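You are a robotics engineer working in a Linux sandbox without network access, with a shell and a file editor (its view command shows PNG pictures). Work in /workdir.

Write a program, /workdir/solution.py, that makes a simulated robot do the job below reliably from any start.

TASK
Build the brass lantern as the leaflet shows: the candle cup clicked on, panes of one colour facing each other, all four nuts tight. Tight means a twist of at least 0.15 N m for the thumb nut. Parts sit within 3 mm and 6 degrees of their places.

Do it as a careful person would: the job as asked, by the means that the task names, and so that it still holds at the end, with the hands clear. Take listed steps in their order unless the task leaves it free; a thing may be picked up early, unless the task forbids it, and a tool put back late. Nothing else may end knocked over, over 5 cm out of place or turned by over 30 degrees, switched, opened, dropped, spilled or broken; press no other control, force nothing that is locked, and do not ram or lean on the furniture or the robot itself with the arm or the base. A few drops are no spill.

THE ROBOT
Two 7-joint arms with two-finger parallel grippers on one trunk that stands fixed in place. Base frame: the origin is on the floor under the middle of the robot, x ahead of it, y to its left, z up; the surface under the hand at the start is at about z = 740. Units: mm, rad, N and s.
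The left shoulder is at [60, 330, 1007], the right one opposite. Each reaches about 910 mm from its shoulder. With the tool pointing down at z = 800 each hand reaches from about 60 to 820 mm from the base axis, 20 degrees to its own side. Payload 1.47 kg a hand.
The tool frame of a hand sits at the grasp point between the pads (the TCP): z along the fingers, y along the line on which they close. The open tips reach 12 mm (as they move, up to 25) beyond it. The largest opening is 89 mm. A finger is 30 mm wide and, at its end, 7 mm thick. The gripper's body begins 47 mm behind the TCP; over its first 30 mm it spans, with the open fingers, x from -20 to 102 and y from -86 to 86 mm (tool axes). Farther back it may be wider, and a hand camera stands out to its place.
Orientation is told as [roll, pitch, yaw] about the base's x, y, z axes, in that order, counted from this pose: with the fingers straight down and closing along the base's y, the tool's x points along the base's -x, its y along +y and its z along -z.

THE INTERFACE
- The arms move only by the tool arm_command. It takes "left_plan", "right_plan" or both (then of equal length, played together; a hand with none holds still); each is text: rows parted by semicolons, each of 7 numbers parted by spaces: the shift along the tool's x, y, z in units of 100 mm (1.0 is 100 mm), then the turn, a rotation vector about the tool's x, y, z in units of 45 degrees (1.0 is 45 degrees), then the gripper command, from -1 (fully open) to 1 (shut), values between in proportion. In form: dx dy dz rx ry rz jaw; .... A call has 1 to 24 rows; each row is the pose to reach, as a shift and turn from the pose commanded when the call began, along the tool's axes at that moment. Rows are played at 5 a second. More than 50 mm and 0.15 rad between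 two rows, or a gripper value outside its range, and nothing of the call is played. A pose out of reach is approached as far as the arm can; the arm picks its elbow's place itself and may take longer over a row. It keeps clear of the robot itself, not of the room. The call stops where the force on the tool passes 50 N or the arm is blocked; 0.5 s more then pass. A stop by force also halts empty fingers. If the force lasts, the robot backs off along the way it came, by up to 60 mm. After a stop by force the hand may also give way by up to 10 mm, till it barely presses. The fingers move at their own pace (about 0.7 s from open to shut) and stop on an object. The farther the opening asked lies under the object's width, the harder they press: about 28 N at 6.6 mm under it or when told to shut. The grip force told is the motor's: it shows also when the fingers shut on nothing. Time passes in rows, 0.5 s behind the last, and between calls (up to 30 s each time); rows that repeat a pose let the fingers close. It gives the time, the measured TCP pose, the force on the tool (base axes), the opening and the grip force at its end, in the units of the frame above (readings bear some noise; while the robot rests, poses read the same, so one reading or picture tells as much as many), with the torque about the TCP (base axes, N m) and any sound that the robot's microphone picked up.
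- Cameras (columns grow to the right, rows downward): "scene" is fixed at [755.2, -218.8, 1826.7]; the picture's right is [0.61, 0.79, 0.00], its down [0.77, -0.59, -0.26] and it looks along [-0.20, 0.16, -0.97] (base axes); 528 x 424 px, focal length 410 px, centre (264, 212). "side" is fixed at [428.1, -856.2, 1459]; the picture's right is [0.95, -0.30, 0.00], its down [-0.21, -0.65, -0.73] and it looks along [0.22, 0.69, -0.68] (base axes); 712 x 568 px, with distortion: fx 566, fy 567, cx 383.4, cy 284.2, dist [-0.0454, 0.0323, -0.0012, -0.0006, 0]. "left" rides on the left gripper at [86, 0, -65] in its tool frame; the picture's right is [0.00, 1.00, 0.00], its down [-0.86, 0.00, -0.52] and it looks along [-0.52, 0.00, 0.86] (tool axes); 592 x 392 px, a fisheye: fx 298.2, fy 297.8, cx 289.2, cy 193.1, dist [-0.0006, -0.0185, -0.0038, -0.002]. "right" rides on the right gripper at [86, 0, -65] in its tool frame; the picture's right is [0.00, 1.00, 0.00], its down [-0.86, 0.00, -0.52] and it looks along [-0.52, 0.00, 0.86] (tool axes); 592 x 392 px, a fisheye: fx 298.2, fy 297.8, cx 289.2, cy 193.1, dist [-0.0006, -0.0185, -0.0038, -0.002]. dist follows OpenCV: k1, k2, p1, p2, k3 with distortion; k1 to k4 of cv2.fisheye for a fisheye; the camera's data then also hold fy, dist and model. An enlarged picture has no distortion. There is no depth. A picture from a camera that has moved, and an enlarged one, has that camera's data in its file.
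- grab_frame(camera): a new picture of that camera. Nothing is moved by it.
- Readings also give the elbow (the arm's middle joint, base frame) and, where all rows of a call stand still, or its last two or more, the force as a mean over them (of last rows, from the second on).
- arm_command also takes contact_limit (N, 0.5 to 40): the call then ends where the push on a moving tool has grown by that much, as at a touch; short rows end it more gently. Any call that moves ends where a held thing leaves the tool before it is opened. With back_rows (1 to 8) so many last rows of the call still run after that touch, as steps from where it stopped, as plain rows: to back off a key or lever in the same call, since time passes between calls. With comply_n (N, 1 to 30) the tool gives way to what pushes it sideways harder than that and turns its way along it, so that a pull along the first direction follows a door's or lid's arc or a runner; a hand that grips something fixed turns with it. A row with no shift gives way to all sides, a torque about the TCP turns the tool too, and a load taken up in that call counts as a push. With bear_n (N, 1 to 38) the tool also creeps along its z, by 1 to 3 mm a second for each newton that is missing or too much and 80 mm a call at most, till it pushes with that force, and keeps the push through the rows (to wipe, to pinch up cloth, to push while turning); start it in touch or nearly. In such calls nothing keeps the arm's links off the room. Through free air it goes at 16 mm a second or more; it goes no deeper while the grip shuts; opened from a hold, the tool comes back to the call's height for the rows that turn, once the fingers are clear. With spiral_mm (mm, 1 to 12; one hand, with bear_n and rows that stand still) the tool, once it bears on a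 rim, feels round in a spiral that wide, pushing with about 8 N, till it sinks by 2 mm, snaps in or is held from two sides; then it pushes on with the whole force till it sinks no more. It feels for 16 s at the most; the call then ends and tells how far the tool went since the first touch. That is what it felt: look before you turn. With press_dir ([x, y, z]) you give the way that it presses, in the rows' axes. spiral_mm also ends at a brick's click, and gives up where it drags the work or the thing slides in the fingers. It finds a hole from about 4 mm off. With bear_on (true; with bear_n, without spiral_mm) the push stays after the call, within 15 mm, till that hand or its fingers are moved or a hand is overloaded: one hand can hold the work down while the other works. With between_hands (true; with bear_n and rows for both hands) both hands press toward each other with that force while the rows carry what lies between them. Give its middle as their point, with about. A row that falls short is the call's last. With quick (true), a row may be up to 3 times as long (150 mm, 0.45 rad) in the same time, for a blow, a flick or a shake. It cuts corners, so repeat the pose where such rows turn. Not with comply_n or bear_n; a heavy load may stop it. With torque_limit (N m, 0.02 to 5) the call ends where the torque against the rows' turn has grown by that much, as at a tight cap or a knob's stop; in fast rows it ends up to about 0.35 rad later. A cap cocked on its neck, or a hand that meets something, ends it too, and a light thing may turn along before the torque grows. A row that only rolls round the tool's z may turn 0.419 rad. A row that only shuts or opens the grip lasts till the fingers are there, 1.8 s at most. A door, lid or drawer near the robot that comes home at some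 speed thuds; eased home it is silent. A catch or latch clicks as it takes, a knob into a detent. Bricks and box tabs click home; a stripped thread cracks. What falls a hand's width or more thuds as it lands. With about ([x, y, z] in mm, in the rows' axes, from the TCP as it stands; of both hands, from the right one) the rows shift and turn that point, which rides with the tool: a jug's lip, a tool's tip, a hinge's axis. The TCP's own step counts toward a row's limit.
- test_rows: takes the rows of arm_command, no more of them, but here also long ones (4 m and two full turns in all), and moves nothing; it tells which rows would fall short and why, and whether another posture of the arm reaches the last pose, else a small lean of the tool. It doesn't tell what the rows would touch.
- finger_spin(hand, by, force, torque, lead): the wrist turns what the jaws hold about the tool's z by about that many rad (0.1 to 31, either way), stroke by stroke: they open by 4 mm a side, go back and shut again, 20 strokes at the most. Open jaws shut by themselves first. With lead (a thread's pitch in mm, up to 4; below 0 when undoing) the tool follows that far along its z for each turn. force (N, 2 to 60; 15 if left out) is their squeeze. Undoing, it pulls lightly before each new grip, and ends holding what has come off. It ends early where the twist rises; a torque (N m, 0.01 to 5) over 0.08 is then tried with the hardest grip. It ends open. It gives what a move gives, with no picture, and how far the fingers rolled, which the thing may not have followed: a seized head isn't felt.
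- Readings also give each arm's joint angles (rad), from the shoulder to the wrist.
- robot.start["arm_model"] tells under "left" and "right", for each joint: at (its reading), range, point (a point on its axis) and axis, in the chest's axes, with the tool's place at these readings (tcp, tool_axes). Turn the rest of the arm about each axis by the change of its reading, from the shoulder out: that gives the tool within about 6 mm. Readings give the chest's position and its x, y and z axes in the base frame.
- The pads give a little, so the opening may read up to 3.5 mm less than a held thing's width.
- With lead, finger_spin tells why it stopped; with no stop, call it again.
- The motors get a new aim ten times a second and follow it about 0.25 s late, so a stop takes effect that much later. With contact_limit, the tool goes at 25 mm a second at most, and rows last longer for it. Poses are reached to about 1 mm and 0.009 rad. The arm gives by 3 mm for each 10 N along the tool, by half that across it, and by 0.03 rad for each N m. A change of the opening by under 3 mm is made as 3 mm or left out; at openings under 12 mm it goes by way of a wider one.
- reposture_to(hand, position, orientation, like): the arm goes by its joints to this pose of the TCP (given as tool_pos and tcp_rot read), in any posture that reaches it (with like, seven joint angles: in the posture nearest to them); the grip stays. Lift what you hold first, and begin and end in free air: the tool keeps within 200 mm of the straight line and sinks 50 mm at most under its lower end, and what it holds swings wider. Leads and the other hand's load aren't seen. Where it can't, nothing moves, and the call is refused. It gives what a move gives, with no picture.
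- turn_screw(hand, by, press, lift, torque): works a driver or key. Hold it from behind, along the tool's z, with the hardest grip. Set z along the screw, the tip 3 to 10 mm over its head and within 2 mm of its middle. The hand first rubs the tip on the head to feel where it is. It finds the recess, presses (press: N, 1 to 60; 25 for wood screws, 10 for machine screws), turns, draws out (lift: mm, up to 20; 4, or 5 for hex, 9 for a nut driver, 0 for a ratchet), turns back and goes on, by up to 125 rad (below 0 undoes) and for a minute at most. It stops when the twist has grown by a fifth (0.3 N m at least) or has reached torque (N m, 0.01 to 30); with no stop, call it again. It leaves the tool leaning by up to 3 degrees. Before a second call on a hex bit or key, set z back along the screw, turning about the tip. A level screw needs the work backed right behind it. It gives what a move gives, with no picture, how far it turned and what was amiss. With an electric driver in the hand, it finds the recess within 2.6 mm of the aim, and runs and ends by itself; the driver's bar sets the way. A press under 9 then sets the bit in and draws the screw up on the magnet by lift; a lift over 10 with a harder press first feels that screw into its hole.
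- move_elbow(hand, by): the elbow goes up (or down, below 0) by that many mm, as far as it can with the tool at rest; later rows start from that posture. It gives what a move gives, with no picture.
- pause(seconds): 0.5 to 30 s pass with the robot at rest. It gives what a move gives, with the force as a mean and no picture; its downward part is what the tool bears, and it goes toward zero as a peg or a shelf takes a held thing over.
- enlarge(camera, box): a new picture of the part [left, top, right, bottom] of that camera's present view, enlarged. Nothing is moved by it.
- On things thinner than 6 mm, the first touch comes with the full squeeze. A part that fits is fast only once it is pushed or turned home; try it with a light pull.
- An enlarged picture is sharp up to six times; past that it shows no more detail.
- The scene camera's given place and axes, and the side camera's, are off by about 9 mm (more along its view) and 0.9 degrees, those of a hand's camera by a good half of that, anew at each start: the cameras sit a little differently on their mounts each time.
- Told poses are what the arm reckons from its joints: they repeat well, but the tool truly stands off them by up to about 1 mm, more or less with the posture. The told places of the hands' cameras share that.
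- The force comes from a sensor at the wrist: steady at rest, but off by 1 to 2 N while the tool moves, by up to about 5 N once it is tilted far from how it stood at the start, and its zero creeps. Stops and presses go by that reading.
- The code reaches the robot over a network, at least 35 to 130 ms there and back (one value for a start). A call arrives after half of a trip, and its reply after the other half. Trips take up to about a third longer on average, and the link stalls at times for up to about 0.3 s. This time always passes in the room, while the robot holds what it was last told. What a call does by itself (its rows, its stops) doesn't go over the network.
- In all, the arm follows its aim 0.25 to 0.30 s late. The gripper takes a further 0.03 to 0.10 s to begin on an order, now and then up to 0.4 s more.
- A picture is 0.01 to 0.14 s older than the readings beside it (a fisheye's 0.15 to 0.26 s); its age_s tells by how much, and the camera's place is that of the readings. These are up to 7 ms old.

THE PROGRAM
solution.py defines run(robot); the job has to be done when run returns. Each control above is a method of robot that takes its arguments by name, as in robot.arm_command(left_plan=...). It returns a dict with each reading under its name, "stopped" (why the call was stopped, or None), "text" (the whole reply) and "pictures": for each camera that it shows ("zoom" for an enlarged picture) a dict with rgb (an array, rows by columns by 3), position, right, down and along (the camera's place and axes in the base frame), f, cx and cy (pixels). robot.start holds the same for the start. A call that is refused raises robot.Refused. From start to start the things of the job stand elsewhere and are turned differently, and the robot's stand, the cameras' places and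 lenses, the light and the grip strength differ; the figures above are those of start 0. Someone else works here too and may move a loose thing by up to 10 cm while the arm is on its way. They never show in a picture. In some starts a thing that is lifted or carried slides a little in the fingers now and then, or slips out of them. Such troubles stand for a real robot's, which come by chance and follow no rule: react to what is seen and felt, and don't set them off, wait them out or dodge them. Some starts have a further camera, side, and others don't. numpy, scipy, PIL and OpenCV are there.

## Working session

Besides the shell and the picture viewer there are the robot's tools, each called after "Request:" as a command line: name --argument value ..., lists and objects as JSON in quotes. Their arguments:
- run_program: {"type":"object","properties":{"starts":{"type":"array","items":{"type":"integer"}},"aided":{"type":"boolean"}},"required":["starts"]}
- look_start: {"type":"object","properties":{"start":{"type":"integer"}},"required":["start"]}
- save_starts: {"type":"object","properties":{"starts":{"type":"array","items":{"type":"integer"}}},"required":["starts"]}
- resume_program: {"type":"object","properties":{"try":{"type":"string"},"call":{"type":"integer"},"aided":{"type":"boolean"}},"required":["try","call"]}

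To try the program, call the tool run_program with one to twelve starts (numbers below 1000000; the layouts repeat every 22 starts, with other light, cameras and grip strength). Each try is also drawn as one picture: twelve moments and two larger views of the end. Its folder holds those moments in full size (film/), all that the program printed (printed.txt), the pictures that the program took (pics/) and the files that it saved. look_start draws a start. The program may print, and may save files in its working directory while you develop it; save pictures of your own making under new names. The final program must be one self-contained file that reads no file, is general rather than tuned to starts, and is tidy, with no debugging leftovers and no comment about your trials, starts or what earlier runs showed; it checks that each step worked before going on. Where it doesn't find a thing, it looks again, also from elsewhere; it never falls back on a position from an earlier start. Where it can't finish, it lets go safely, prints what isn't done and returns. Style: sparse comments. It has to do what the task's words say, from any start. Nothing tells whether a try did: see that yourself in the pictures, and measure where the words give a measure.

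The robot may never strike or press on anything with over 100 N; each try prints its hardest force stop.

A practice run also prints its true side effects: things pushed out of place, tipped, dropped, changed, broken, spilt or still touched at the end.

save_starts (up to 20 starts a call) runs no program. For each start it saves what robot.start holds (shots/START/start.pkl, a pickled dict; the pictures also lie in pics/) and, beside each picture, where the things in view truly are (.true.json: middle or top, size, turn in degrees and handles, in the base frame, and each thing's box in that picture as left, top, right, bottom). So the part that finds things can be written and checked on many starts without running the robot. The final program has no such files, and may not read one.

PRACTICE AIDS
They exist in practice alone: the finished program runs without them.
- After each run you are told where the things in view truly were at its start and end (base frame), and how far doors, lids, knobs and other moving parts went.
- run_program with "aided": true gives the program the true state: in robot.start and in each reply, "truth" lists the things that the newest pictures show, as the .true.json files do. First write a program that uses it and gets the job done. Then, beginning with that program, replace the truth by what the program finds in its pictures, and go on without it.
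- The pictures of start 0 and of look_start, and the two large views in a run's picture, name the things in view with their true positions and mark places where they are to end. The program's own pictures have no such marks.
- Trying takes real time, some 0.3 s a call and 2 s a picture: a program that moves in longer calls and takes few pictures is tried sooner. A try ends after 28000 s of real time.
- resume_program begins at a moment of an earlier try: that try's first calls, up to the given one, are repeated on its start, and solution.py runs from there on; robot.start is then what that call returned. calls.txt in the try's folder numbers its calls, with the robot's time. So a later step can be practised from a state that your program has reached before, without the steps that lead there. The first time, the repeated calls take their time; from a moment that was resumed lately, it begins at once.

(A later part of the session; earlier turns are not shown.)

```bash
cd /workdir; cat src/f_find.py src/g_plan.py
```

```text
# ---------------------------------------------------------------- finding things

# How each kind can rest: (tilt, the turn about the vertical after which it looks the same), in degrees.
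RESTS = {
    "foot": [(0, 90)], "lantern": [(0, 360)], "roof": [(0, 90)],
    "cup": [(0, 0), (180, 0), (90, 360)], "candle": [(0, 0), (90, 360)], "post": [(0, 90), (90, 180)],
    "panel": [(0, 180), (90, 180)], "pane": [(0, 180), (90, 180)], "nut": [(0, 0), (90, 360), (143.6, 360)],
}
ROUND, SHEETS, TRAYS = ("cup", "candle", "nut"), ("panel", "pane"), ("board", "rack")
WORK_AREA = np.array([(440, -720), (900, 580)], float)


class Part:
    """A loose part is propped if it leans on others. One in the lantern has a seat, in the foot's frame,
    and stands by rise over it till it is home."""

    def __init__(self, kind, colour, pose=np.eye(4), shape=None):
        self.kind, self.colour, self.pose, self.shape = kind, colour, pose, shape or SHAPES[kind]
        self.score, self.propped, self.seat, self.rise, self.home = 0.0, False, None, 0.0, False

    def at(self, pose):
        return Part(self.kind, self.colour, pose, self.shape)

    @property
    def middle(self):
        return apply(self.pose, self.shape.middle)

    @property
    def corners(self):
        return apply(self.pose, self.shape.corners)

    @property
    def gripped(self):
        """The pose once the fingers have shut: a sheet that leans in its slot straightens."""
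        leans = self.kind in SHEETS and self.pose[2, 2] > 0.985 and not self.propped
        return upright(self.pose, 7) if leans else self.pose

    @property
    def twins(self):
        """The poses that describe the part equally well; sheets and posts have no top end of their own."""
        flipped = self.pose @ frame(self.shape.middle) @ turn(X, np.pi) @ frame(-self.shape.middle)
        return [T for T in (self.pose, flipped) if T[2, 2] > -0.5] if self.kind in (*SHEETS, "post") else [self.pose]

    def distance(self, points):
        return self.shape.distance(apply(inv(self.pose), points))

    def fit(self, views, others, spread, pivot=None):
        """A fit to the views; spread is along and about the pivot's axes, upright ones if none is given."""
        if pivot is None:
            pivot = frame(self.middle) @ turn(Z, heading(self.pose[:3, 0]))
        spread = np.array(spread, float)
        if self.kind in ROUND:
            spread[3:][abs(self.pose[:3, 2] @ pivot[:3, :3]) > 0.9] = 0
        hiding = [(part.shape, part.pose) for part in others if part is not self]
        return Fit(self.shape, self.pose, views, hiding, spread, pivot)


def resting(part, tilt, yaw):
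    """The pose that has the part's middle over the origin and its lowest point at height 0."""
    T = turn(Z, yaw * DEG) @ turn(X, tilt * DEG) @ shift(*-part.shape.middle)
    return shift(z=-apply(T, part.shape.corners)[:, 2].min()) @ T


def rests(part):
    if part.kind in TRAYS:
        return [resting(part, 0, yaw) for yaw in range(-20, 21, 2)]
    step = min(400 / part.shape.radius, 24)
    return [resting(part, tilt, yaw) for tilt, period in RESTS[part.kind] for yaw in np.arange(0, period or 1, step)]


def table_colour(views):
    grid = np.mgrid[500:820:8, -600:500:8, TABLE:TABLE + 1].reshape(3, -1).T
    pixels = [view.project(grid) for view in views]
    seen = np.vstack([lookup(view.image(0), p[view.inside(p)]) for view, p in zip(views, pixels)])
    seen = seen[np.argsort((seen[:, 0] + 8) / (seen[:, 1] + 8))]
    return np.median(seen[len(seen) // 20:len(seen) // 3], 0)


def colours(rgb, table):
    """Which pixels have which colour, judged against the table's own."""
    r, g, b = np.moveaxis(np.log((rgb + 8) / (table + 8)), -1, 0)
    warm, red = r - b, r - g
    return {
        "brass": (warm > 1.08) & (red < 0.27 + 0.22 * warm) & (red > 0.12 + 0.17 * warm),
        "orange": (warm > 0.8) & (red > 0.3 + 0.21 * warm) & (r > -0.05),
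        "dark": (warm > 0.5) & (red > 0.2 + 0.27 * warm) & (r < -0.1),
        "white": (warm > 0.25) & (warm < 0.68) & (red < 0.08 + 0.5 * warm) & (r > 0.1),
        "blue": (warm < 0.55) & (red > 0.09 + 0.5 * warm),
        "wood": (warm > 0.68) & (warm < 1.08) & (red < 0.2 + 0.3 * warm),
        "table": (abs(warm) < 0.17) & (abs(red - 0.5 * warm) < 0.07),
    }


class Survey:
    """For each point of a grid over the table, the share of the views that show each colour there."""
    STEP, RISE = 3, 6

    def __init__(self, views, area):
        self.views = views
        (x0, y0), (x1, y1) = area
        self.grid = np.moveaxis(np.mgrid[x0:x1:self.STEP, y0:y1:self.STEP], 0, -1)
        self.layers, self.labels = {}, []
        for view in views:
            masks = colours(view.image(0), view.table)
            self.names = list(masks)
            label = np.select(list(masks.values()), range(2, len(masks) + 2), 1).astype(np.uint8)
            label[~view.inside(np.moveaxis(np.indices(label.shape)[::-1], 0, -1))] = 0
            label[view.silhouette(*view.fingers[0])] = 0
            self.labels.append(label)

    def level(self, z):
        return max(round((z - TABLE - 2) / self.RISE), 0)

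    def share(self, colour, level):
        if level not in self.layers:
            points = np.dstack([self.grid, np.full(self.grid.shape[:2], TABLE + 2 + level * self.RISE)])
            seen = np.array([cv2.remap(label, view.project(points).astype(np.float32), None, cv2.INTER_NEAREST)
                             for view, label in zip(self.views, self.labels)])
            count = np.float32(0.7) + (seen > 0).sum(0, np.float32)
            self.layers[level] = {name: (seen == i + 2).sum(0, np.float32) / count for i, name in enumerate(self.names)}
        return self.layers[level][colour]

    def covered(self, parts, margin):
        """The cells of the grid that lie under or near the parts."""
        mask = np.zeros(self.grid.shape[:2], np.uint8)
        for part in parts:
            mask |= self.cells(part.corners)
        return cv2.distanceTransform(1 - mask, cv2.DIST_L2, 5) <= margin / self.STEP

    def table_outline(self):
        """The corners of the table, as far as the views show it."""
        top = cv2.morphologyEx((self.share("table", 0) > 0.5).astype(np.uint8), cv2.MORPH_OPEN, np.ones((5, 5), np.uint8))
        return cv2.convexHull(self.grid[top > 0].astype(np.float32))[:, 0]

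    def cells(self, outline):
        mask = np.zeros(self.grid.shape[:2], np.uint8)
        cells = np.round((outline[:, :2] - self.grid[0, 0]) / self.STEP).astype(np.int32)
        return cv2.fillConvexPoly(mask, cv2.convexHull(cells[:, ::-1].copy()), 1)

    def table_top(self, outline, parts):
        """Places on the table, and how far each is from its edge and from things that are no part of the job."""
        top = (self.share("table", 0) > 0.3) | self.covered(parts, 30)
        top = cv2.morphologyEx(top.astype(np.uint8), cv2.MORPH_CLOSE, np.ones((9, 9), np.uint8))
        margins = cv2.distanceTransform(np.pad(top * self.cells(outline), 1), cv2.DIST_L2, 5)[1:-1:2, 1:-1:2] * self.STEP
        places = self.grid[::2, ::2][margins > 0]
        return np.c_[places, np.full(len(places), TABLE)], margins[margins > 0]

    def match(self, shape, shares, pose):
        """How well the colour fills the part's outline, and stops there, at each place of the grid."""
        points = apply(pose, shape.points[np.linspace(0, len(shape.points) - 1, 61).astype(int)])
        outward = points - apply(pose, shape.middle)
        total = 0
        for weight, probes in ((1, points - 2.5 * unit(outward)), (-0.7, points + 7 * unit(outward * [1, 1, 0]))):
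            for probe in probes:
                cells = -np.round(probe[:2] / self.STEP).astype(int)
                total = total + weight * np.roll(shares(self.level(probe[2])), cells, (0, 1))
        return total / len(points)

    def find(self, sample, count, known, outline):
        """Up to so many parts like the sample that are not among the known ones, the surest first."""
        poses = [shift(z=TABLE if sample.kind in TRAYS else TABLE + 5) @ pose for pose in rests(sample)]
        free = ~self.covered([part for part in known if part.colour == sample.colour], 5)
        shares = lru_cache(lambda level: self.share(sample.colour, level) * free)
        matches = np.array([self.match(sample.shape, shares, pose) for pose in poses])
        best = matches.max(0) * free * self.cells(outline) * np.interp(self.grid[..., 0], (810, 920), (1, 0.4))
        found = []
        for _ in range(count + 12):
            cell = np.unravel_index(best.argmax(), best.shape)
            if best[cell] < 0.06 or sum(part.score > 0.38 + 0.5 * best[cell] for part in found) >= count:
                break
            near = norm(self.grid - self.grid[cell], axis=2)
            scores, places = matches[:, near < 10], self.grid[near < 10]
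            guesses = [sample.at(shift(*places[scores[i].argmax()]) @ poses[i])
                       for i in np.argsort(-scores.max(1))[:12 if sample.kind in ROUND else 4]]
            part = self.confirm(guesses, known + found)
            if part:
                part.score += 0.5 * best[cell]
                found.append(part)
                best[self.covered([part], 6)] = 0
            best[near < 18] = 0
        return sorted(found, key=lambda part: -part.score)[:count]

    def unexplained(self, colour, known):
        """The shares of a colour at all levels, leaving out what the known parts show or hide."""
        rest = copy(self)
        rest.layers, rest.labels = {}, [label.copy() for label in self.labels]
        for (view, label), part in product(zip(self.views, rest.labels), known):
            if part.kind not in TRAYS:
                label[view.silhouette(part.shape, part.pose) & ((label != self.names.index(colour) + 2) | (part.colour == colour))] = 0
        return np.dstack([rest.share(colour, level) for level in range(self.level(TABLE + 230))])

    def tumbled(self, sample, hints, known, outline):
        """Parts like the sample in any pose, as when one leans on others; hints are parts found at rest."""
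        volume, spacing = self.unexplained(sample.colour, known), np.array([self.STEP, self.STEP, self.RISE])
        origin, shape = np.r_[self.grid[0, 0], TABLE + 2], sample.shape
        points = shape.points[np.linspace(0, len(shape.points) - 1, 61).astype(int)] - shape.middle
        probes = np.vstack([points - 2.5 * unit(points), points + 7 * unit(points)])

        def match(places, turns):
            at = places[:, None] + probes @ turns.transpose(0, 2, 1)
            shares = map_coordinates(volume, np.moveaxis((at - origin) / spacing, -1, 0), order=1, mode="nearest")
            return shares @ np.repeat((1, -0.7), 61) / 61 - 0.03 * np.maximum(TABLE - 1 - at[:, :61, 2].min(1), 0)

        peaks = gaussian_filter(np.maximum(volume - 0.4, 0), shape.radius / 4 / spacing) * self.cells(outline)[..., None]
        guesses = [hint.pose for hint in hints]
        for _ in range(4):
            place = origin + spacing * np.unravel_index(peaks.argmax(), peaks.shape)
            peaks[norm(self.grid - place[:2], axis=2) < shape.radius + 10] = 0
            if len(self.showing(place)) > 2:
                guesses += [T @ shift(*-shape.middle) for T in swarm(match, place, shape.radius)]
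        found, lean = [], min(250 / shape.radius, 8)
        for guess in map(sample.at, guesses):
            views = self.showing(guess.middle)
            fit = guess.fit(views, known, (3, 3, 3, lean, lean, lean), guess.pose @ frame(shape.middle))
            part = sample.at(fit.search(2.5, 600).refine((2.5, 1.5, 1)).pose)
            part.score, part.propped = fit.score + 0.5 * match(part.middle[None], part.pose[None, :3, :3])[0] - 0.06, True
            if fit.score > 0.3 and len(views) > 2:
                found.append(part)
        return found

    def showing(self, point, within=np.inf):
        """The nearest views that have the point in them."""
        views = [view for view in self.views if view.inside(view.project(point), 15) and norm(view.eye - point) < within]
        return sorted(views, key=lambda view: norm(view.eye - point))[:5]

    def confirm(self, guesses, known):
        guesses = [guess for guess in guesses if not any(overlap(guess, part) for part in known)]
        if not guesses:
            return None
        part = likeliest(guesses, self.showing(guesses[0].middle), known, (2.5, 1.5, 1))
        return part if part.score > 0.25 else None


def swarm(match, place, radius, groups=8, size=300):
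    """Well matching poses near a place; the groups narrow down apart, so that look-alike poses survive."""
    turns = Rotation.from_quat(RANDOM.normal(size=(groups * size, 4)))
    places = place + RANDOM.normal(size=(groups * size, 3)) * radius / 5
    for width in np.geomspace(radius / 6, 0.6, 14):
        order = np.argsort(-match(places, turns.as_matrix()).reshape(groups, size))
        parents = np.repeat(order[:, :size // 30] + size * np.arange(groups)[:, None], 30)
        noise = RANDOM.normal(size=(len(parents), 6)) * width
        noise[::30] = 0
        places, turns = places[parents] + noise[:, :3], Rotation.from_rotvec(noise[:, 3:] * 2 / radius) * turns[parents]
    return [frame(p, R) for p, R in zip(places[::size], turns.as_matrix()[::size])]


def ground(points, known):
    """The height of the table, or of the board or rack on it, under each point."""
    level = np.array(points) * [1, 1, 0] + [0, 0, TABLE + 4]
    height = np.full(len(level), TABLE)
    for tray in known:
        if tray.kind in TRAYS:
            size = tray.shape.corners.max(0)[:2]
            height[(abs(apply(inv(tray.pose), level)[:, :2]) < size).all(1)] = BOARD
    return height


def likeliest(guesses, views, known, reaches):
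    """Sets each guess on the ground and fits it; one that lies across an edge may lean."""
    fits = []
    for guess in guesses:
        heights = ground(guess.corners, known) if guess.kind not in TRAYS else np.array([TABLE])
        guess.pose = shift(z=heights.mean() - guess.corners[:, 2].min()) @ guess.pose
        across = np.ptp(heights) > 0
        lean = 220 / guess.shape.radius if across else 2.5 if guess.kind in SHEETS else 1
        turned = min(200 / guess.shape.radius, 8)
        fits.append(guess.fit(views, known, (3, 3, 3 if across else 1, lean, lean, turned)).search(reaches[0], 400))
    parts = []
    for fit in sorted(fits, key=lambda fit: -fit.score)[:4]:
        part = guesses[0].at(fit.refine(reaches).pose)
        if part.kind in TRAYS:
            part.pose = shift(*part.pose[:2, 3], TABLE) @ turn(Z, heading(part.pose[:3, 0]))
        sunk = (ground(part.corners, known) - part.corners[:, 2]).max() if part.kind not in TRAYS else 0
        part.score = (fit.score - 0.03 * max(abs(sunk) - 2.5, 0)) * (not any(overlap(part, other) for other in known))
        parts.append(part)
    return max(parts, key=lambda part: part.score)


def overlap(a, b):
    if b.kind == "board" and a.kind in ("nut", "cup"):
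        return norm(apply(inv(b.pose), a.middle)[:2] - RING) < 16
    if norm(a.middle - b.middle) > a.shape.radius + b.shape.radius or (a.kind in TRAYS) != (b.kind in TRAYS):
        return False
    points = a.middle + 0.7 * (apply(a.pose, a.shape.points[::5]) - a.middle)
    return (b.distance(points) < (-1 if b.kind == "foot" else 1)).mean() > 0.15


STOCK = {("board", "wood"): 1, ("rack", "wood"): 1, ("foot", "brass"): 1, ("roof", "brass"): 1, ("post", "dark"): 4,
         ("candle", "white"): 1, ("pane", "blue"): 2, ("pane", "orange"): 2, ("panel", "brass"): 4,
         ("cup", "brass"): 1, ("nut", "brass"): 4}
LOOKALIKES = ("cup", "nut")


# ---------------------------------------------------------------- planning

# A way to grip a part: the place between the fingers, with z towards the wrist and y the closing direction; the
# width there; the turns about z and y; how far the fingertips reach past the place, and stand aside of it; a cost.
Hold = namedtuple("Hold", "place width step pitches reaches asides cost")
Grasp = namedtuple("Grasp", "pose width opening")
ANY = (*range(-160, 161, 10), -5, 5)
ON_END = turn(X, np.pi / 2)
ON_FACE = [turn(X, side * np.pi / 2) @ shift(z=1.5) for side in (1, -1)]


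def sheet_holds(height, depth):
    """By the faces at the top, by the faces at an end, and across the edges where the sheet lies flat."""
    return ([Hold(shift(z=height - depth), 3, 180, ANY, (depth, depth - 6), (0, 7, -7), 0)]
            + [Hold(shift(x, 0, height / 2), 3, 180, range(0, 360, 15), (4,), (0,), 0.6) for x in (-34, 34)]
            + [Hold(shift(x, 0, height / 2) @ face, height, 180, (0, 20, -20, 35, -35, 45, -45, 55, -55), (0,), (15, -15),
                    0.5 + abs(x) / 100) for x in (-22, 0, 22) for face in ON_FACE])


HOLDS = {
    "cup": [Hold(shift(z=19), 27, 15, ANY, (7, 4), (0, 7, -7), 0),
            Hold(shift(z=5), 38, 15, range(0, 360, 15), (6, 2), (0, 7, -7), 0.8)],
    "candle": [Hold(shift(z=46), 21, 15, ANY, (12, 7, 3), (0, 7, -7), 0),
               Hold(shift(z=16), 21, 30, range(0, 360, 15), (7,), (0,), 1)],
    "post": [Hold(shift(z=96), 18, 90, ANY, (14, 7, 2), (0, 7, -7), 0),
             Hold(shift(z=55), 18, 90, range(0, 360, 15), (6, 0), (0,), 1)],
    "panel": sheet_holds(36, 9), "pane": sheet_holds(72, 12),
    "roof": [Hold(shift(z=58), 24, 15, (0, 5, -5, 10, -10, 20, -20), (9,), (0,), 0)],
    "nut": [Hold(shift(z=18), 24.8, 15, ANY, (9, 6, 3), (0, 3.5, -3.5, 7, -7), 0),
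            Hold(shift(z=16.5) @ ON_END, 33, 180, range(0, 360, 10), (7, 4), (0, 7, -7), 1)],
}


@lru_cache(maxsize=None)
def grasps(kind):
    """Tool poses in the part's own frame, with the widths, openings and costs that go with them."""
    poses, facts = [], []
    for hold in HOLDS[kind]:
        arounds = np.array([hold.place @ tool_pose((0, 0, 0), angle * DEG) for angle in range(0, 360, hold.step)])
        for pitch, reach, aside in product(hold.pitches, hold.reaches, hold.asides):
            if abs(pitch) >= 30 or not aside or hold.cost:
                turned = arounds @ turn(Y, pitch * DEG) @ shift(aside, 0, reach - tip_depth(hold.width))
                for room, cramped in ((30, 0), (16, 0.2), (8, 0.45)) if hold.width < 5 else ((16, 0), (8, 0.25)):
                    cost = hold.cost + 0.03 * (hold.reaches[0] - reach) + 0.015 * abs(aside) + cramped
                    poses.append(turned)
                    facts += [(hold.width, round(max(hold.width + room, 13)), cost)] * len(turned)
    return np.vstack(poses), *np.array(facts).T


def released(width, opening):
    return round(min(opening, width + 16))


def alike(kind, pose):
    """The poses in which the part is just as well placed."""
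    step = 15 if kind in ROUND else 180 if kind in SHEETS else 90
    return [pose @ turn(Z, angle * DEG) for angle in range(0, 360, step)]


def clearance(shape, pose, parts):
    """Roughly the gap between a shape and the parts; the ground may come a little nearer."""
    points = apply(pose, shape.hull)
    gap = points[:, 2].min() - TABLE + 1.5
    for part in parts:
        near = points[norm(points - part.middle, axis=1) < part.shape.radius + 30]
        if len(near) and near[:, 2].min() < part.corners[:, 2].max() + 40:
            theirs = apply(inv(pose) @ part.pose, part.shape.hull)
            gap = min(gap, min(part.distance(near).min(), shape.distance(theirs).min()) + 1.5 * (part.kind in TRAYS))
    return gap


def lowest(poses, widths):
    """The height of the gripper's lowest point at each pose."""
    heights = np.zeros(poses.shape[:-2])
    for width in np.unique(widths):
        corners = gripper_shape(round(width)).corners
        rows = poses[..., widths == width, 2, :]
        heights[..., widths == width] = (rows[..., :3] @ corners[ConvexHull(corners).vertices].T).min(-1) + rows[..., 3]
    return heights


def plan(hand, part, targets, rises, parts, allowed=None, extra=0.0, tries=0):
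    """The easiest (cost, grasp, target) that takes the part to one of the targets, or None.

    rises: the heights over the target at which the hand has to be able to hold it.
    allowed tells which grasps may be used, extra is each target's own cost.
    After failed tries it asks for more room and adds a random cost, so as to go another way."""
    held, others, targets = hand.load is part, [other for other in parts if other is not part], np.array(targets)
    poses, widths, openings, costs = (np.array([v]) for v in (*hand.grasp, 0.0)) if held else grasps(part.kind)
    picks = part.gripped @ poses
    usable = allowed(poses) if allowed else np.ones(len(poses), bool)
    if not held:
        usable &= (abs(picks[:, 2, 1]) < 0.7) & (lowest(picks, widths) > ground(part.corners, parts).min() + 1)
        costs = costs + np.maximum.reduce([hand.strain(T) for T in (picks, picks @ shift(z=-HOVER), shift(z=LIFT) @ picks)])
    index = np.flatnonzero(usable & np.isfinite(costs))
    places = targets[:, None] @ poses[index]
    possible = (abs(places[..., 2, 1]) < 0.2) & (places[..., 2, 2] < -0.15)
    possible &= lowest(places, widths[index]) > ground(targets[:, :3, 3], parts)[:, None] + 1
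    totals = np.full(possible.shape, np.inf)
    totals[possible] = np.maximum.reduce([hand.strain(shift(z=rise) @ places[possible]) for rise in (0, *rises)])
    totals += costs[index] + np.reshape(extra, (-1, 1)) + 0.15 * tries * RANDOM.random(len(index))

    @lru_cache(maxsize=None)
    def room_to_pick(i):
        if held:
            return 10
        room = clearance(gripper_shape(round(openings[i])), picks[i], parts)
        return min(room, clearance(gripper_shape(round(openings[i])), picks[i] @ shift(z=-25), parts)) if room > 2.5 else 0

    @lru_cache(maxsize=None)
    def hidden(i):
        eye = (picks[i] @ shift(z=-HOVER) @ LENS)[:3, 3]
        points = apply(part.pose, part.shape.points[::len(part.shape.points) // 40])
        return np.any([other.shape.hides(*(apply(inv(other.pose), p) for p in (eye, points))) for other in others
                       if norm(other.middle - part.middle) < 200] + [np.zeros(len(points))], 0).mean()

    best, checks = None, 0
    for flat in np.argsort(totals, axis=None):
        k, j = np.unravel_index(flat, totals.shape)
        i = index[j]
        if not totals[k, j] < (best[0] if best else np.inf) or checks + room_to_pick.cache_info().currsize > 900:
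            break
        room, shape = room_to_pick(i), gripper_shape(released(widths[i], openings[i]))
        for rise in (0, 25):
            if room >= 2.5:
                room, checks = min(room, clearance(shape, shift(z=rise) @ places[k, j], others)), checks + 1
        if room >= 2.5:
            cost = totals[k, j] + 0.1 * (1 + tries) * max(5 - room, 0) + 1.5 * max(hidden(i) - 0.3, 0) * (not held)
            if not best or cost < best[0]:
                best = cost, Grasp(poses[i], widths[i], round(openings[i])), targets[k]
    return best


def pushes(hands, part, parts):
    """The level pushes (hand, first pose, step, strain) for which the shut fingers and the part have room."""
    others, fingers = [other for other in parts if other is not part], gripper_shape(0)
    points = apply(part.pose, part.shape.hull) - part.middle
    snug = min(clearance(part.shape, shift(z=1) @ part.pose, others), 1) - 1.5
    for angle in heading(part.pose[:3, 0 if part.kind in SHEETS else 2]) + np.arange(0, 360, 22.5) * DEG:
        way = rot(Z * angle) @ X
        steps = list(takewhile(lambda step: clearance(part.shape, frame(step + Z) @ part.pose, others) > snug,
                               np.outer(np.arange(10, 161, 10), way)))[1::2]
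        lane = points[abs(points @ np.cross(Z, way)) < 16]
        rear = (lane @ way).min()
        height = part.middle[2] + lane[lane @ way < rear + 4, 2].min()
        for hand, quarter, lean, depth in product(hands, range(4), (0, 25), (-3, 1)) if steps else ():
            tips = part.middle + (rear - (21, 14)[quarter % 2]) * way
            first = tool_pose(tips, angle + quarter * np.pi / 2, lean * DEG * np.cross(Z, rot(Z * hand.bearing(frame(tips))) @ -X))
            first = first @ shift(z=-tip_depth(0))
            first = shift(z=max(height + depth, TABLE - 1) - apply(first, fingers.corners)[:, 2].min()) @ first
            if np.isfinite(hand.strain(first)) and clearance(fingers, shift(z=2.5) @ first, parts) > 2.5:
                for step in takewhile(lambda step: clearance(fingers, frame(step + 2.5 * Z) @ first, others) > 2.5, steps):
                    yield hand, first, step, hand.strain(first) + hand.strain(frame(step) @ first) + 0.2 * depth


def viewpoint(at, swing, raised, distance=320):
    """The tool pose whose camera looks at a place on the table."""
    T = tool_pose((0, 0, 0), swing * DEG) @ turn(Y, raised * DEG)
    camera = T @ LENS
    return frame(np.array([*at[:2], TABLE]) - distance * camera[:3, 2] - camera[:3, 3], T[:3, :3])


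def lookouts(hand, foot):
    """Tool poses on the hand's own side from which its camera sees the lantern and what is held over it."""
    scene = apply(foot, [(x, y, z) for x, y in 1.3 * RODS for z in (0, 230)])
    found = []
    for around, roll, aside, up in product(range(70, 121, 10), range(-90, 91, 15), (-25, 0, 25), (0, 12)):
        back = rot(Z * hand.side * around * DEG) @ rot(-Y * 36 * DEG)
        camera = frame(foot[:3, 3] + 130 * Z + 420 * back[:, 0], back @ np.array([Y, -Z, -X]).T)
        T = camera @ turn(Z, roll * DEG) @ turn(Y, aside * DEG) @ turn(X, -up * DEG) @ inv(LENS)
        view = hand.outlook(T)
        pixels = view.project(scene)
        if view.inside(pixels, 5).all() and pixels[:, 1].max() < 280 and norm((T - foot)[:2, 3]) > 260:
            found.append(T)
    return np.array(found)


HOVER, LIFT = 55, 35
VIEWPOINTS = {
    "right": [((640, -300), -100, 10), ((660, -480), -20, 22), ((690, -330), 0, 35), ((640, -380), 90, 10),
              ((660, -140), 30, 28), ((650, -30), -60, 15)],
    "left": [((640, 280), 100, 10), ((660, 380), 10, 22), ((690, 250), 0, 35), ((640, 280), -90, 10),
             ((660, 60), -30, 28)],
}
```

```bash
cd /workdir; sed -n 1,420p src/h_job.py
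```

```text
# ---------------------------------------------------------------- the job

# The height over the table of each part's underside where it meets the lantern, and where it ends.
HEIGHTS = {
    "cup": (33, FLOOR_Z), "candle": (51, 36), "post": (ROD_TOP_Z, FLOOR_Z), "panel": (POST_TOP_Z, FLOOR_Z),
    "pane": (POST_TOP_Z, FLOOR_Z + 36), "roof": (ROD_TOP_Z, POST_TOP_Z), "nut": (ROD_TOP_Z, ROOF_TOP_Z),
}
OVER_RODS = ROD_TOP_Z + 14
SIDES = [turn(Z, k * np.pi / 2) @ shift(y=50) for k in range(4)]
Step = namedtuple("Step", "kind colour place")
STEPS = ([Step("cup", "brass", np.eye(4)), Step("candle", "white", np.eye(4))]
         + [Step("post", "dark", shift(*rod)) for rod in RODS]
         + [Step("panel", "brass", side) for side in SIDES]
         + [Step("pane", colour, side) for colour, side in zip(("blue", "orange") * 2, SIDES)]
         + [Step("roof", "brass", np.eye(4))]
         + [Step("nut", "brass", shift(*rod)) for rod in RODS])
NUDGES = [(0, 0), (0, 0), (1.3, 0), (-1.3, 0), (0, 1.3), (0, -1.3)]
PITCH, TWIST = 1.0, 0.3


def seats_of(step):
    return alike(step.kind, shift(z=HEIGHTS[step.kind][1]) @ step.place)


def fills(part, step):
    return part.kind == step.kind and part.seat is not None and norm((part.seat - step.place)[:2, 3]) < 1


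class Builder:
    def __init__(self, robot):
        self.robot, self.readings = robot, dict(robot.start)
        self.hands = [Hand(robot, name, self.readings) for name in ("left", "right")]
        self.parts, self.refuted, self.tries, self.misses = [], [], 0, 0
        self.outline = self.places = self.margins = self.site = None

    def loose(self, kind, colour=None):
        return [part for part in self.parts
                if part.kind == kind and part.seat is None and colour in (None, part.colour)]

    @property
    def foot(self):
        return self.loose("foot")[0]

    @property
    def built(self):
        return [part for part in self.parts if part.seat is not None]

    @property
    def undone(self):
        return [step for step in STEPS if not any(part.home and fills(part, step) for part in self.built)]

    @property
    def due(self):
        """The steps of the leaflet's first unfinished stage; their order is free."""
        undone = self.undone
        return [step for step in undone if step.kind == undone[0].kind]

    @property
    def slots(self):
        return [rack.pose @ shift(x, y, BOARD - TABLE) @ turn(Z, np.pi / 2) for rack in self.loose("rack") for x, y in HOLDERS]

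    @property
    def carrier(self):
        return next((hand for hand in self.hands if hand.load), None)

    def other(self, hand):
        return self.hands[hand is self.hands[0]]

    def besides(self, *parts):
        return [part for part in self.parts if part not in parts]

    # ------------------------------------------------------------ moving about

    def room(self, hand, T):
        others = self.besides(hand.load)
        gap = clearance(gripper_shape(round(max(hand.width, hand.opening))), T, others)
        return min(gap, clearance(hand.load.shape, T @ hand.in_hand, others)) if hand.load else gap

    def lifted(self, hand, T, level):
        """The pose raised till nothing of the hand or its load is under the level."""
        points = [apply(T, gripper_shape(round(hand.opening)).corners)]
        if hand.load:
            points.append(apply(T @ hand.in_hand, hand.load.shape.corners))
        return hand.within_reach(shift(z=max(level - np.vstack(points)[:, 2].min(), 0)) @ T)

    def on_own_side(self, hand, T):
        beyond = (self.foot.pose[1, 3] - apply(T, [(0, 0, 0), (0, 0, -247)])[:, 1]) * hand.side
        return beyond.max() < 90

    def park(self, hand):
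        if hand.role != "parked":
            self.travel(hand, tool_pose((350, 440 * hand.side, 1020), 0.5 * hand.side), "parked")

    def travel(self, hand, goal, role="working"):
        """Only one hand works over the table at a time."""
        other = self.other(hand)
        if role == "working" and not (other.role == "watching" and self.on_own_side(hand, goal)):
            self.park(other)
        hand.role = role
        if hand.wound(role == "working"):
            high = self.lifted(hand, hand.aim, 1000)
            if high[2, 3] > hand.aim[2, 3] + 10:
                self.check(hand, hand.move(high))
            self.check(hand, hand.unwind())
        self.check(hand, hand.move(*self.route(hand, goal), still=2))

    def route(self, hand, goal):
        """Poses that lead to the goal clear of all that is known. A load is carried no higher than it need be."""
        poses, heights = [hand.aim, *hand.path([goal], 35, 0.11)], []
        for T in poses:
            if hand.load and T is not poses[0] and T is not poses[-1]:
                T = shift(z=min(hand.aim[2, 3], goal[2, 3]) - T[2, 3]) @ T
            for level in range(800 if self.parts else 920, 1000, 20):
                high = self.lifted(hand, T, level)
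                if self.room(hand, high) > 13:
                    break
            heights.append(high[2, 3])
        heights = np.minimum(np.maximum.accumulate(heights), np.maximum.accumulate(heights[::-1])[::-1])
        poses = [hand.within_reach(shift(z=height - T[2, 3]) @ T) for T, height in zip(poses, maximum_filter1d(heights, 3))]
        return [T for T in poses if min(norm(T - hand.aim), norm(T - goal)) > 0.05] + [goal]

    def check(self, hand, stopped=None):
        part = hand.load
        if part:
            if stopped:
                hand.grip(0)
            part.pose = hand.pose @ hand.in_hand
            if hand.opening < 0.3 * hand.grasp.width:
                hand.load = None
                raise Mishap(f"the {part.kind} slipped out of the fingers", part)
        if stopped:
            raise Mishap(f"the {hand.name} hand was stopped: {stopped}")

    def feel(self, hand, goal, slow=(0,), force=4):
        """A straight move that ends at a touch; it goes slowly round the given distances from its end.

        Tells how far short of the goal the touch was."""
        way = goal[:3, 3] - hand.aim[:3, 3]
        left, poses = norm(way), []
        while left > 0 or not poses:
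            ahead = min([left - mark - 5 for mark in slow if left > mark - 4] + [40])
            left = max(left - max(ahead, 2.5), 0)
            poses.append(frame(goal[:3, 3] - unit(way) * left, goal[:3, :3]))
        hand.play(poses[:24], contact_limit=force)
        self.check(hand)
        return (goal[:3, 3] - hand.pose[:3, 3]) @ unit(way)

    def sink(self, hand, level, slow, force):
        return self.feel(hand, shift(z=level - hand.aim[2, 3]) @ hand.aim, slow, force)

    def withdraw(self, hand):
        """Straight up, till the hand and its load are clear of the lantern and of what else is near."""
        near = [part.corners[:, 2].max() for part in self.besides(hand.load)
                if norm((part.middle - hand.aim[:3, 3])[:2]) < part.shape.radius + 20]
        goal = self.lifted(hand, hand.aim, max(near + [BOARD + 20]) + 14)
        if norm(goal - hand.aim) > 1:
            self.check(hand, hand.move(goal, stride=20 if hand.load else 30, still=2))

    # ------------------------------------------------------------ looking

    def look_from(self, hand, T):
        for _ in range(10):
            T = hand.within_reach(T)
            if not self.parts or self.room(hand, T) > 25:
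                break
            T = shift(z=20) @ T
        self.travel(hand, T)
        return hand.picture()

    def tour(self, hand, turned=0):
        return [self.look_from(hand, viewpoint(at, swing + turned, raised)) for at, swing, raised in VIEWPOINTS[hand.name]]

    def look_round(self, point):
        hand = self.carrier or min(self.hands, key=lambda hand: norm(point - hand.shoulder) - 80 * (hand.role == "working"))
        hand.width = hand.width if hand.load else WIDEST
        bearing = hand.bearing(frame(point)) / DEG
        return [self.look_from(hand, viewpoint(point, bearing + swing, raised, 270))
                for swing, raised in ((-100, 5), (-35, 15), (35, 15), (100, 5))]

    def lacking(self, kind, colour):
        return STOCK[kind, colour] - sum((part.kind, part.colour) == (kind, colour) for part in self.parts)

    def missing(self):
        return [Part(*sort) for sort in STOCK if self.lacking(*sort)]

    def take_stock(self):
        views = []
        for hand in self.hands:
            own = self.tour(hand)
            hand.mount = calibrate(own, hand.lens)
            for view in own:
                view.pose = view.told @ hand.mount
            hand.table = table_colour(own)
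            for view in own:
                view.table = hand.table
            views += own
        survey = Survey(views, WORK_AREA)
        self.outline = survey.table_outline()
        self.register(survey)
        self.places, self.margins = survey.table_top(self.outline, self.parts)
        self.search(views)

    def register(self, survey, after_mishap=False):
        """Forgets the loose parts that the survey doesn't show in their places, and finds the missing ones."""
        for part in self.besides(self.carrier and self.carrier.load, *self.built):
            views = survey.showing(part.middle, 420)
            if len(views) < 2:
                continue
            if part.kind == "foot":
                self.find_lantern(survey)
            elif part.kind in LOOKALIKES or not self.refit(part, views, (2.5, 1.5, 1), 0.3):
                self.parts.remove(part)
        rivals = []
        for sample in self.missing():
            count = self.lacking(sample.kind, sample.colour)
            found = survey.find(sample, count + 2 * (sample.kind in LOOKALIKES), self.parts, self.outline)
            if after_mishap and sample.kind in HEIGHTS:
                found += survey.tumbled(sample, found, self.parts, self.outline)
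            if sample.kind in LOOKALIKES:
                rivals += found
            else:
                self.admit(found)
        self.admit(rivals)

    def admit(self, found):
        """Takes in the surest of the parts found; a sighting that a closer look has refuted counts for less."""
        for part in found:
            part.score -= 0.12 * sum(old.kind == part.kind and norm(old.pose - part.pose) < 8 for old in self.refuted)
        for part in sorted(found, key=lambda part: -part.score):
            if part.score > 0.1 and self.lacking(part.kind, part.colour) and not any(overlap(part, old) for old in self.parts):
                slot = self.slot_of(part)
                part.pose = part.pose if slot is None else slot
                self.parts.append(part)
                if part.propped:
                    self.note_seat(part)

    def note_seat(self, part):
        """A part may have fallen into a place of its own."""
        entry, height = HEIGHTS[part.kind]
        for step, pose in product(self.due, part.twins):
            seat = min(seats_of(step), key=lambda seat: norm(rotvec(inv(self.foot.pose @ seat) @ pose)))
            offset = inv(self.foot.pose @ seat) @ pose
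            if (step[:2] == (part.kind, part.colour) and norm(offset[:2, 3]) < 3 and norm(rotvec(offset)) < 0.2
                    and offset[2, 3] < entry - height - 3):
                part.seat, part.rise = seat, max(offset[2, 3], 0)
                part.pose = self.foot.pose @ shift(z=part.rise) @ seat

    def slot_of(self, part):
        for slot in self.slots if part.kind in SHEETS and not part.propped else ():
            offset = inv(slot) @ part.pose
            if norm(offset[:3, 3]) < 9 and abs(offset[0, 0]) > 0.98 and offset[2, 2] > 0.97:
                return slot @ turn(Z, np.pi * (offset[0, 0] < 0))
        return None

    def search(self, views):
        """Looks over the whole table again, from other places, while parts are missing."""
        for turned in (25, -25):
            if self.missing() and not self.carrier:
                views = views[-11:] + [view for hand in self.hands for view in self.tour(hand, turned)]
                self.register(Survey(views, WORK_AREA), bool(self.loose("foot")))

    def refit(self, part, views, reaches, least):
        """Corrects a loose part's pose, if the views show it near there."""
        slot, others = self.slot_of(part), self.besides(part)
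        if slot is not None:
            seen = part.at(slot).fit(views, others, (1, 0.4, 0.4, 4, 0.3, 0.3), slot @ shift(z=7))
            seen.search(reaches[0]).refine(reaches[1:])
        elif part.propped:
            seen = part.fit(views, others, (2, 2, 1.5, 2, 2, 2)).search(reaches[0]).refine(reaches[1:])
        else:
            rolled = [part.at(frame(part.middle) @ pose) for pose in rests(part)] if part.kind == "nut" else []
            seen = likeliest([part.at(part.pose), *rolled], views, others, reaches)
        if seen.score > least:
            part.pose = seen.pose
        return seen.score > least

    def sight_rack(self, view, slot):
        """Measures the rack's place near a slot; tells by how much it was off."""
        rack = self.loose("rack")[0]
        fit = rack.fit([view], self.parts, (2, 2, 0.3, 0.05, 0.05, 0.5), frame(slot[:3, 3])).search(1.5).refine()
        if fit.score < 0.25:
            raise Mishap("the rack is not where it was", rack)
        change, rack.pose = fit.pose @ inv(rack.pose), fit.pose
        return change

    def sight(self, hand, part):
        """Brings a part's pose up to date from a close picture."""
        if part.seat is not None:
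            return self.sight_lantern(hand.picture(self.foot.corners))
        slot = self.slot_of(part)
        view = hand.picture(part.corners, 22 if slot is None else 45)
        if slot is not None:
            part.pose = self.sight_rack(view, slot) @ slot
        if not self.refit(part, [view], (2, 1.3, 0.8, 0.5), 0.4 if slot is None else 0.25):
            self.refuted.append(part.at(part.pose))
            raise Mishap(f"the {part.kind} is not where it was", part)

    @property
    def lantern(self):
        shape = merged([(self.foot.shape, np.eye(4))] + [(part.shape, shift(z=part.rise) @ part.seat) for part in self.built])
        return Part("lantern", "brass", upright(self.foot.pose, 100), shape)

    def lantern_in(self, views):
        """The foot's pose as the views show it, with all that is on it."""
        fit = self.lantern.fit(views, self.besides(self.foot, *self.built), (2.5, 2.5, 1.2, 0.3, 0.3, 1.5))
        if fit.search(2).refine().score < 0.3:
            raise Mishap("the lantern is not where it was", self.foot)
        return fit.pose

    def sight_lantern(self, *views):
        self.foot.pose = self.lantern_in(views)
        for part in self.built:
            part.pose = self.foot.pose @ shift(z=part.rise) @ part.seat

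    def find_lantern(self, survey):
        try:
            self.sight_lantern(*survey.showing(self.foot.middle))
        except Mishap:
            for found in survey.find(self.lantern, 1, self.besides(self.foot, *self.built), self.outline):
                turned = heading(found.pose[:3, 0]) - heading(self.foot.pose[:3, 0])
                self.foot.pose = found.pose @ turn(Z, wrap(turned, np.pi / 2) - turned)
                self.sight_lantern(*survey.showing(self.foot.middle))

    def tied(self, view):
        """The view, shifted so that it shows the lantern where another view did."""
        view.pose = self.foot.pose @ inv(self.lantern_in([view])) @ view.pose
        return view

    def sight_load(self, views, hand):
        """Measures how the part lies in the fingers."""
        part, tool = hand.load, views[0].tool
        part.pose = tool @ hand.in_hand
        near, far = (part.fit(views, self.built, spread, tool @ shift(z=12)).search(spread[0]).search(1.5).refine()
                     for spread in ((1.5, 0.15, 3, 0.3, 1.5, 0.4), (5, 0.2, 8, 0.5, 6, 0.6)))
        fit = far if far.score > near.score + 0.05 else near
        if fit.score < 0.2:
            raise Mishap(f"the {part.kind} is not seen in the fingers")
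        part.pose, hand.grasp = fit.pose, hand.grasp._replace(pose=inv(fit.pose) @ tool)

    def second_view(self, hand, points):
        """The other hand's view of the lantern, from across the first hand's line of sight."""
        other = self.other(hand)
        poses = lookouts(other, self.foot.pose)
        along = abs(unit(((poses @ LENS)[:, :3, 3] - self.foot.middle) * [1, 1, 0]) @ hand.aim[:3, 0])
        away = norm(poses[:, :3, 3] - other.aim[:3, 3], axis=1)
        spines = [apply(T, np.outer(np.arange(0, 301, 50), -Z)) for T in (hand.aim, *poses)]
        apart = np.array([cdist(spines[0], spine).min() for spine in spines[1:]])
        best = (other.strain(poses) + 2 * np.maximum(along - 0.75, 0) + np.minimum(away, 30) / 200
                + np.maximum(240 - apart, 0) / 40).argmin()
        if away[best] > 20:
            self.travel(other, poses[best], "watching")
        view = other.picture(points)
        view.fingers.append((gripper_shape(round(hand.opening)), hand.pose))
        return view

    # ------------------------------------------------------------ picking and placing

    def easiest(self, part, targets, rises, **wishes):
        """The (hand, grasp, target) that takes the part to one of the targets most easily, or None."""
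        ways, first = [], part.pose
        for hand, part.pose in [(self.carrier, first)] if self.carrier else product(self.hands, part.twins):
            way = plan(hand, part, targets, rises, self.parts, tries=self.tries, **wishes)
            if way:
                ways.append((way[0] + 0.1 * (hand.role != "working"), part.pose, (hand, *way[1:])))
        _, part.pose, way = min(ways, key=lambda way: way[0], default=(0, first, None))
        return way

    def take(self, part, choose):
        """Grips the part by the grasp that choose gives; tells the hand and the part's target."""
        hand, grasp, target = choose()
        if hand.load:
            return hand, target
        for _ in range(3):
            hand.width = grasp.opening
            self.travel(hand, part.gripped @ grasp.pose @ shift(z=-HOVER))
            self.sight(hand, part)
            goal = part.gripped @ grasp.pose
            change = inv(hand.aim) @ goal @ shift(z=-HOVER)
            if (norm(change[:3, 3]) < 12 and norm(rotvec(change)) < 0.17
                    and clearance(gripper_shape(grasp.opening), goal, self.parts) > 1.5):
                break
            hand, grasp, target = choose()
        else:
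            raise Mishap(f"the {part.kind}'s pose is unclear", part)
        self.check(hand, hand.move(goal @ shift(z=-40)))
        if self.feel(hand, goal, (0, 20)) > 4:
            hand.move(goal @ shift(z=-HOVER))
            raise Mishap(f"the fingers met something beside the {part.kind}", part)
        if part.kind in SHEETS and grasp.width > 5:
            grasp = self.reach_round_edges(hand, part, grasp)
        if not max(0.55 * grasp.width, grasp.width - 3.5) < hand.grip(0) < grasp.width + 1.8:
            hand.grip(grasp.opening)
            hand.move(goal @ shift(z=-HOVER))
            raise Mishap(f"the fingers missed the {part.kind}", part)
        hand.load, part.seat, part.propped = part, None, False
        hand.grasp = Grasp(grasp.pose, hand.opening, released(grasp.width, grasp.opening))
        return hand, target

    def reach_round_edges(self, hand, part, grasp):
        """Feels for what a flat sheet lies on, so that the fingertips just skim it as they shut."""
        growth = shift(z=tip_depth(grasp.width) - tip_depth(grasp.opening))
        inward = part.pose[:3, 1] * np.sign(part.pose[:3, 1] @ hand.aim[:3, 2])
        self.feel(hand, frame(7 * inward) @ hand.aim @ growth, (0, 8), 3)
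        hand.move(frame(-0.2 * inward) @ hand.pose @ inv(growth))
        return grasp._replace(pose=inv(part.pose) @ hand.pose)

    def lift(self, hand):
        if hand.load.corners[:, 2].min() < BOARD + LIFT - 10:
            self.check(hand, hand.move(shift(z=LIFT) @ hand.aim, stride=15, still=0))

    def let_go(self, hand):
        self.check(hand)
        hand.load = None
        hand.grip(hand.grasp.opening)
        self.withdraw(hand)

    def free_room(self, part, heights):
        """How far each place on the table is from the other parts that stand higher than it."""
        points = np.vstack([apply(other.pose, other.shape.hull) for other in self.besides(part)])
        room = np.zeros(len(heights))
```

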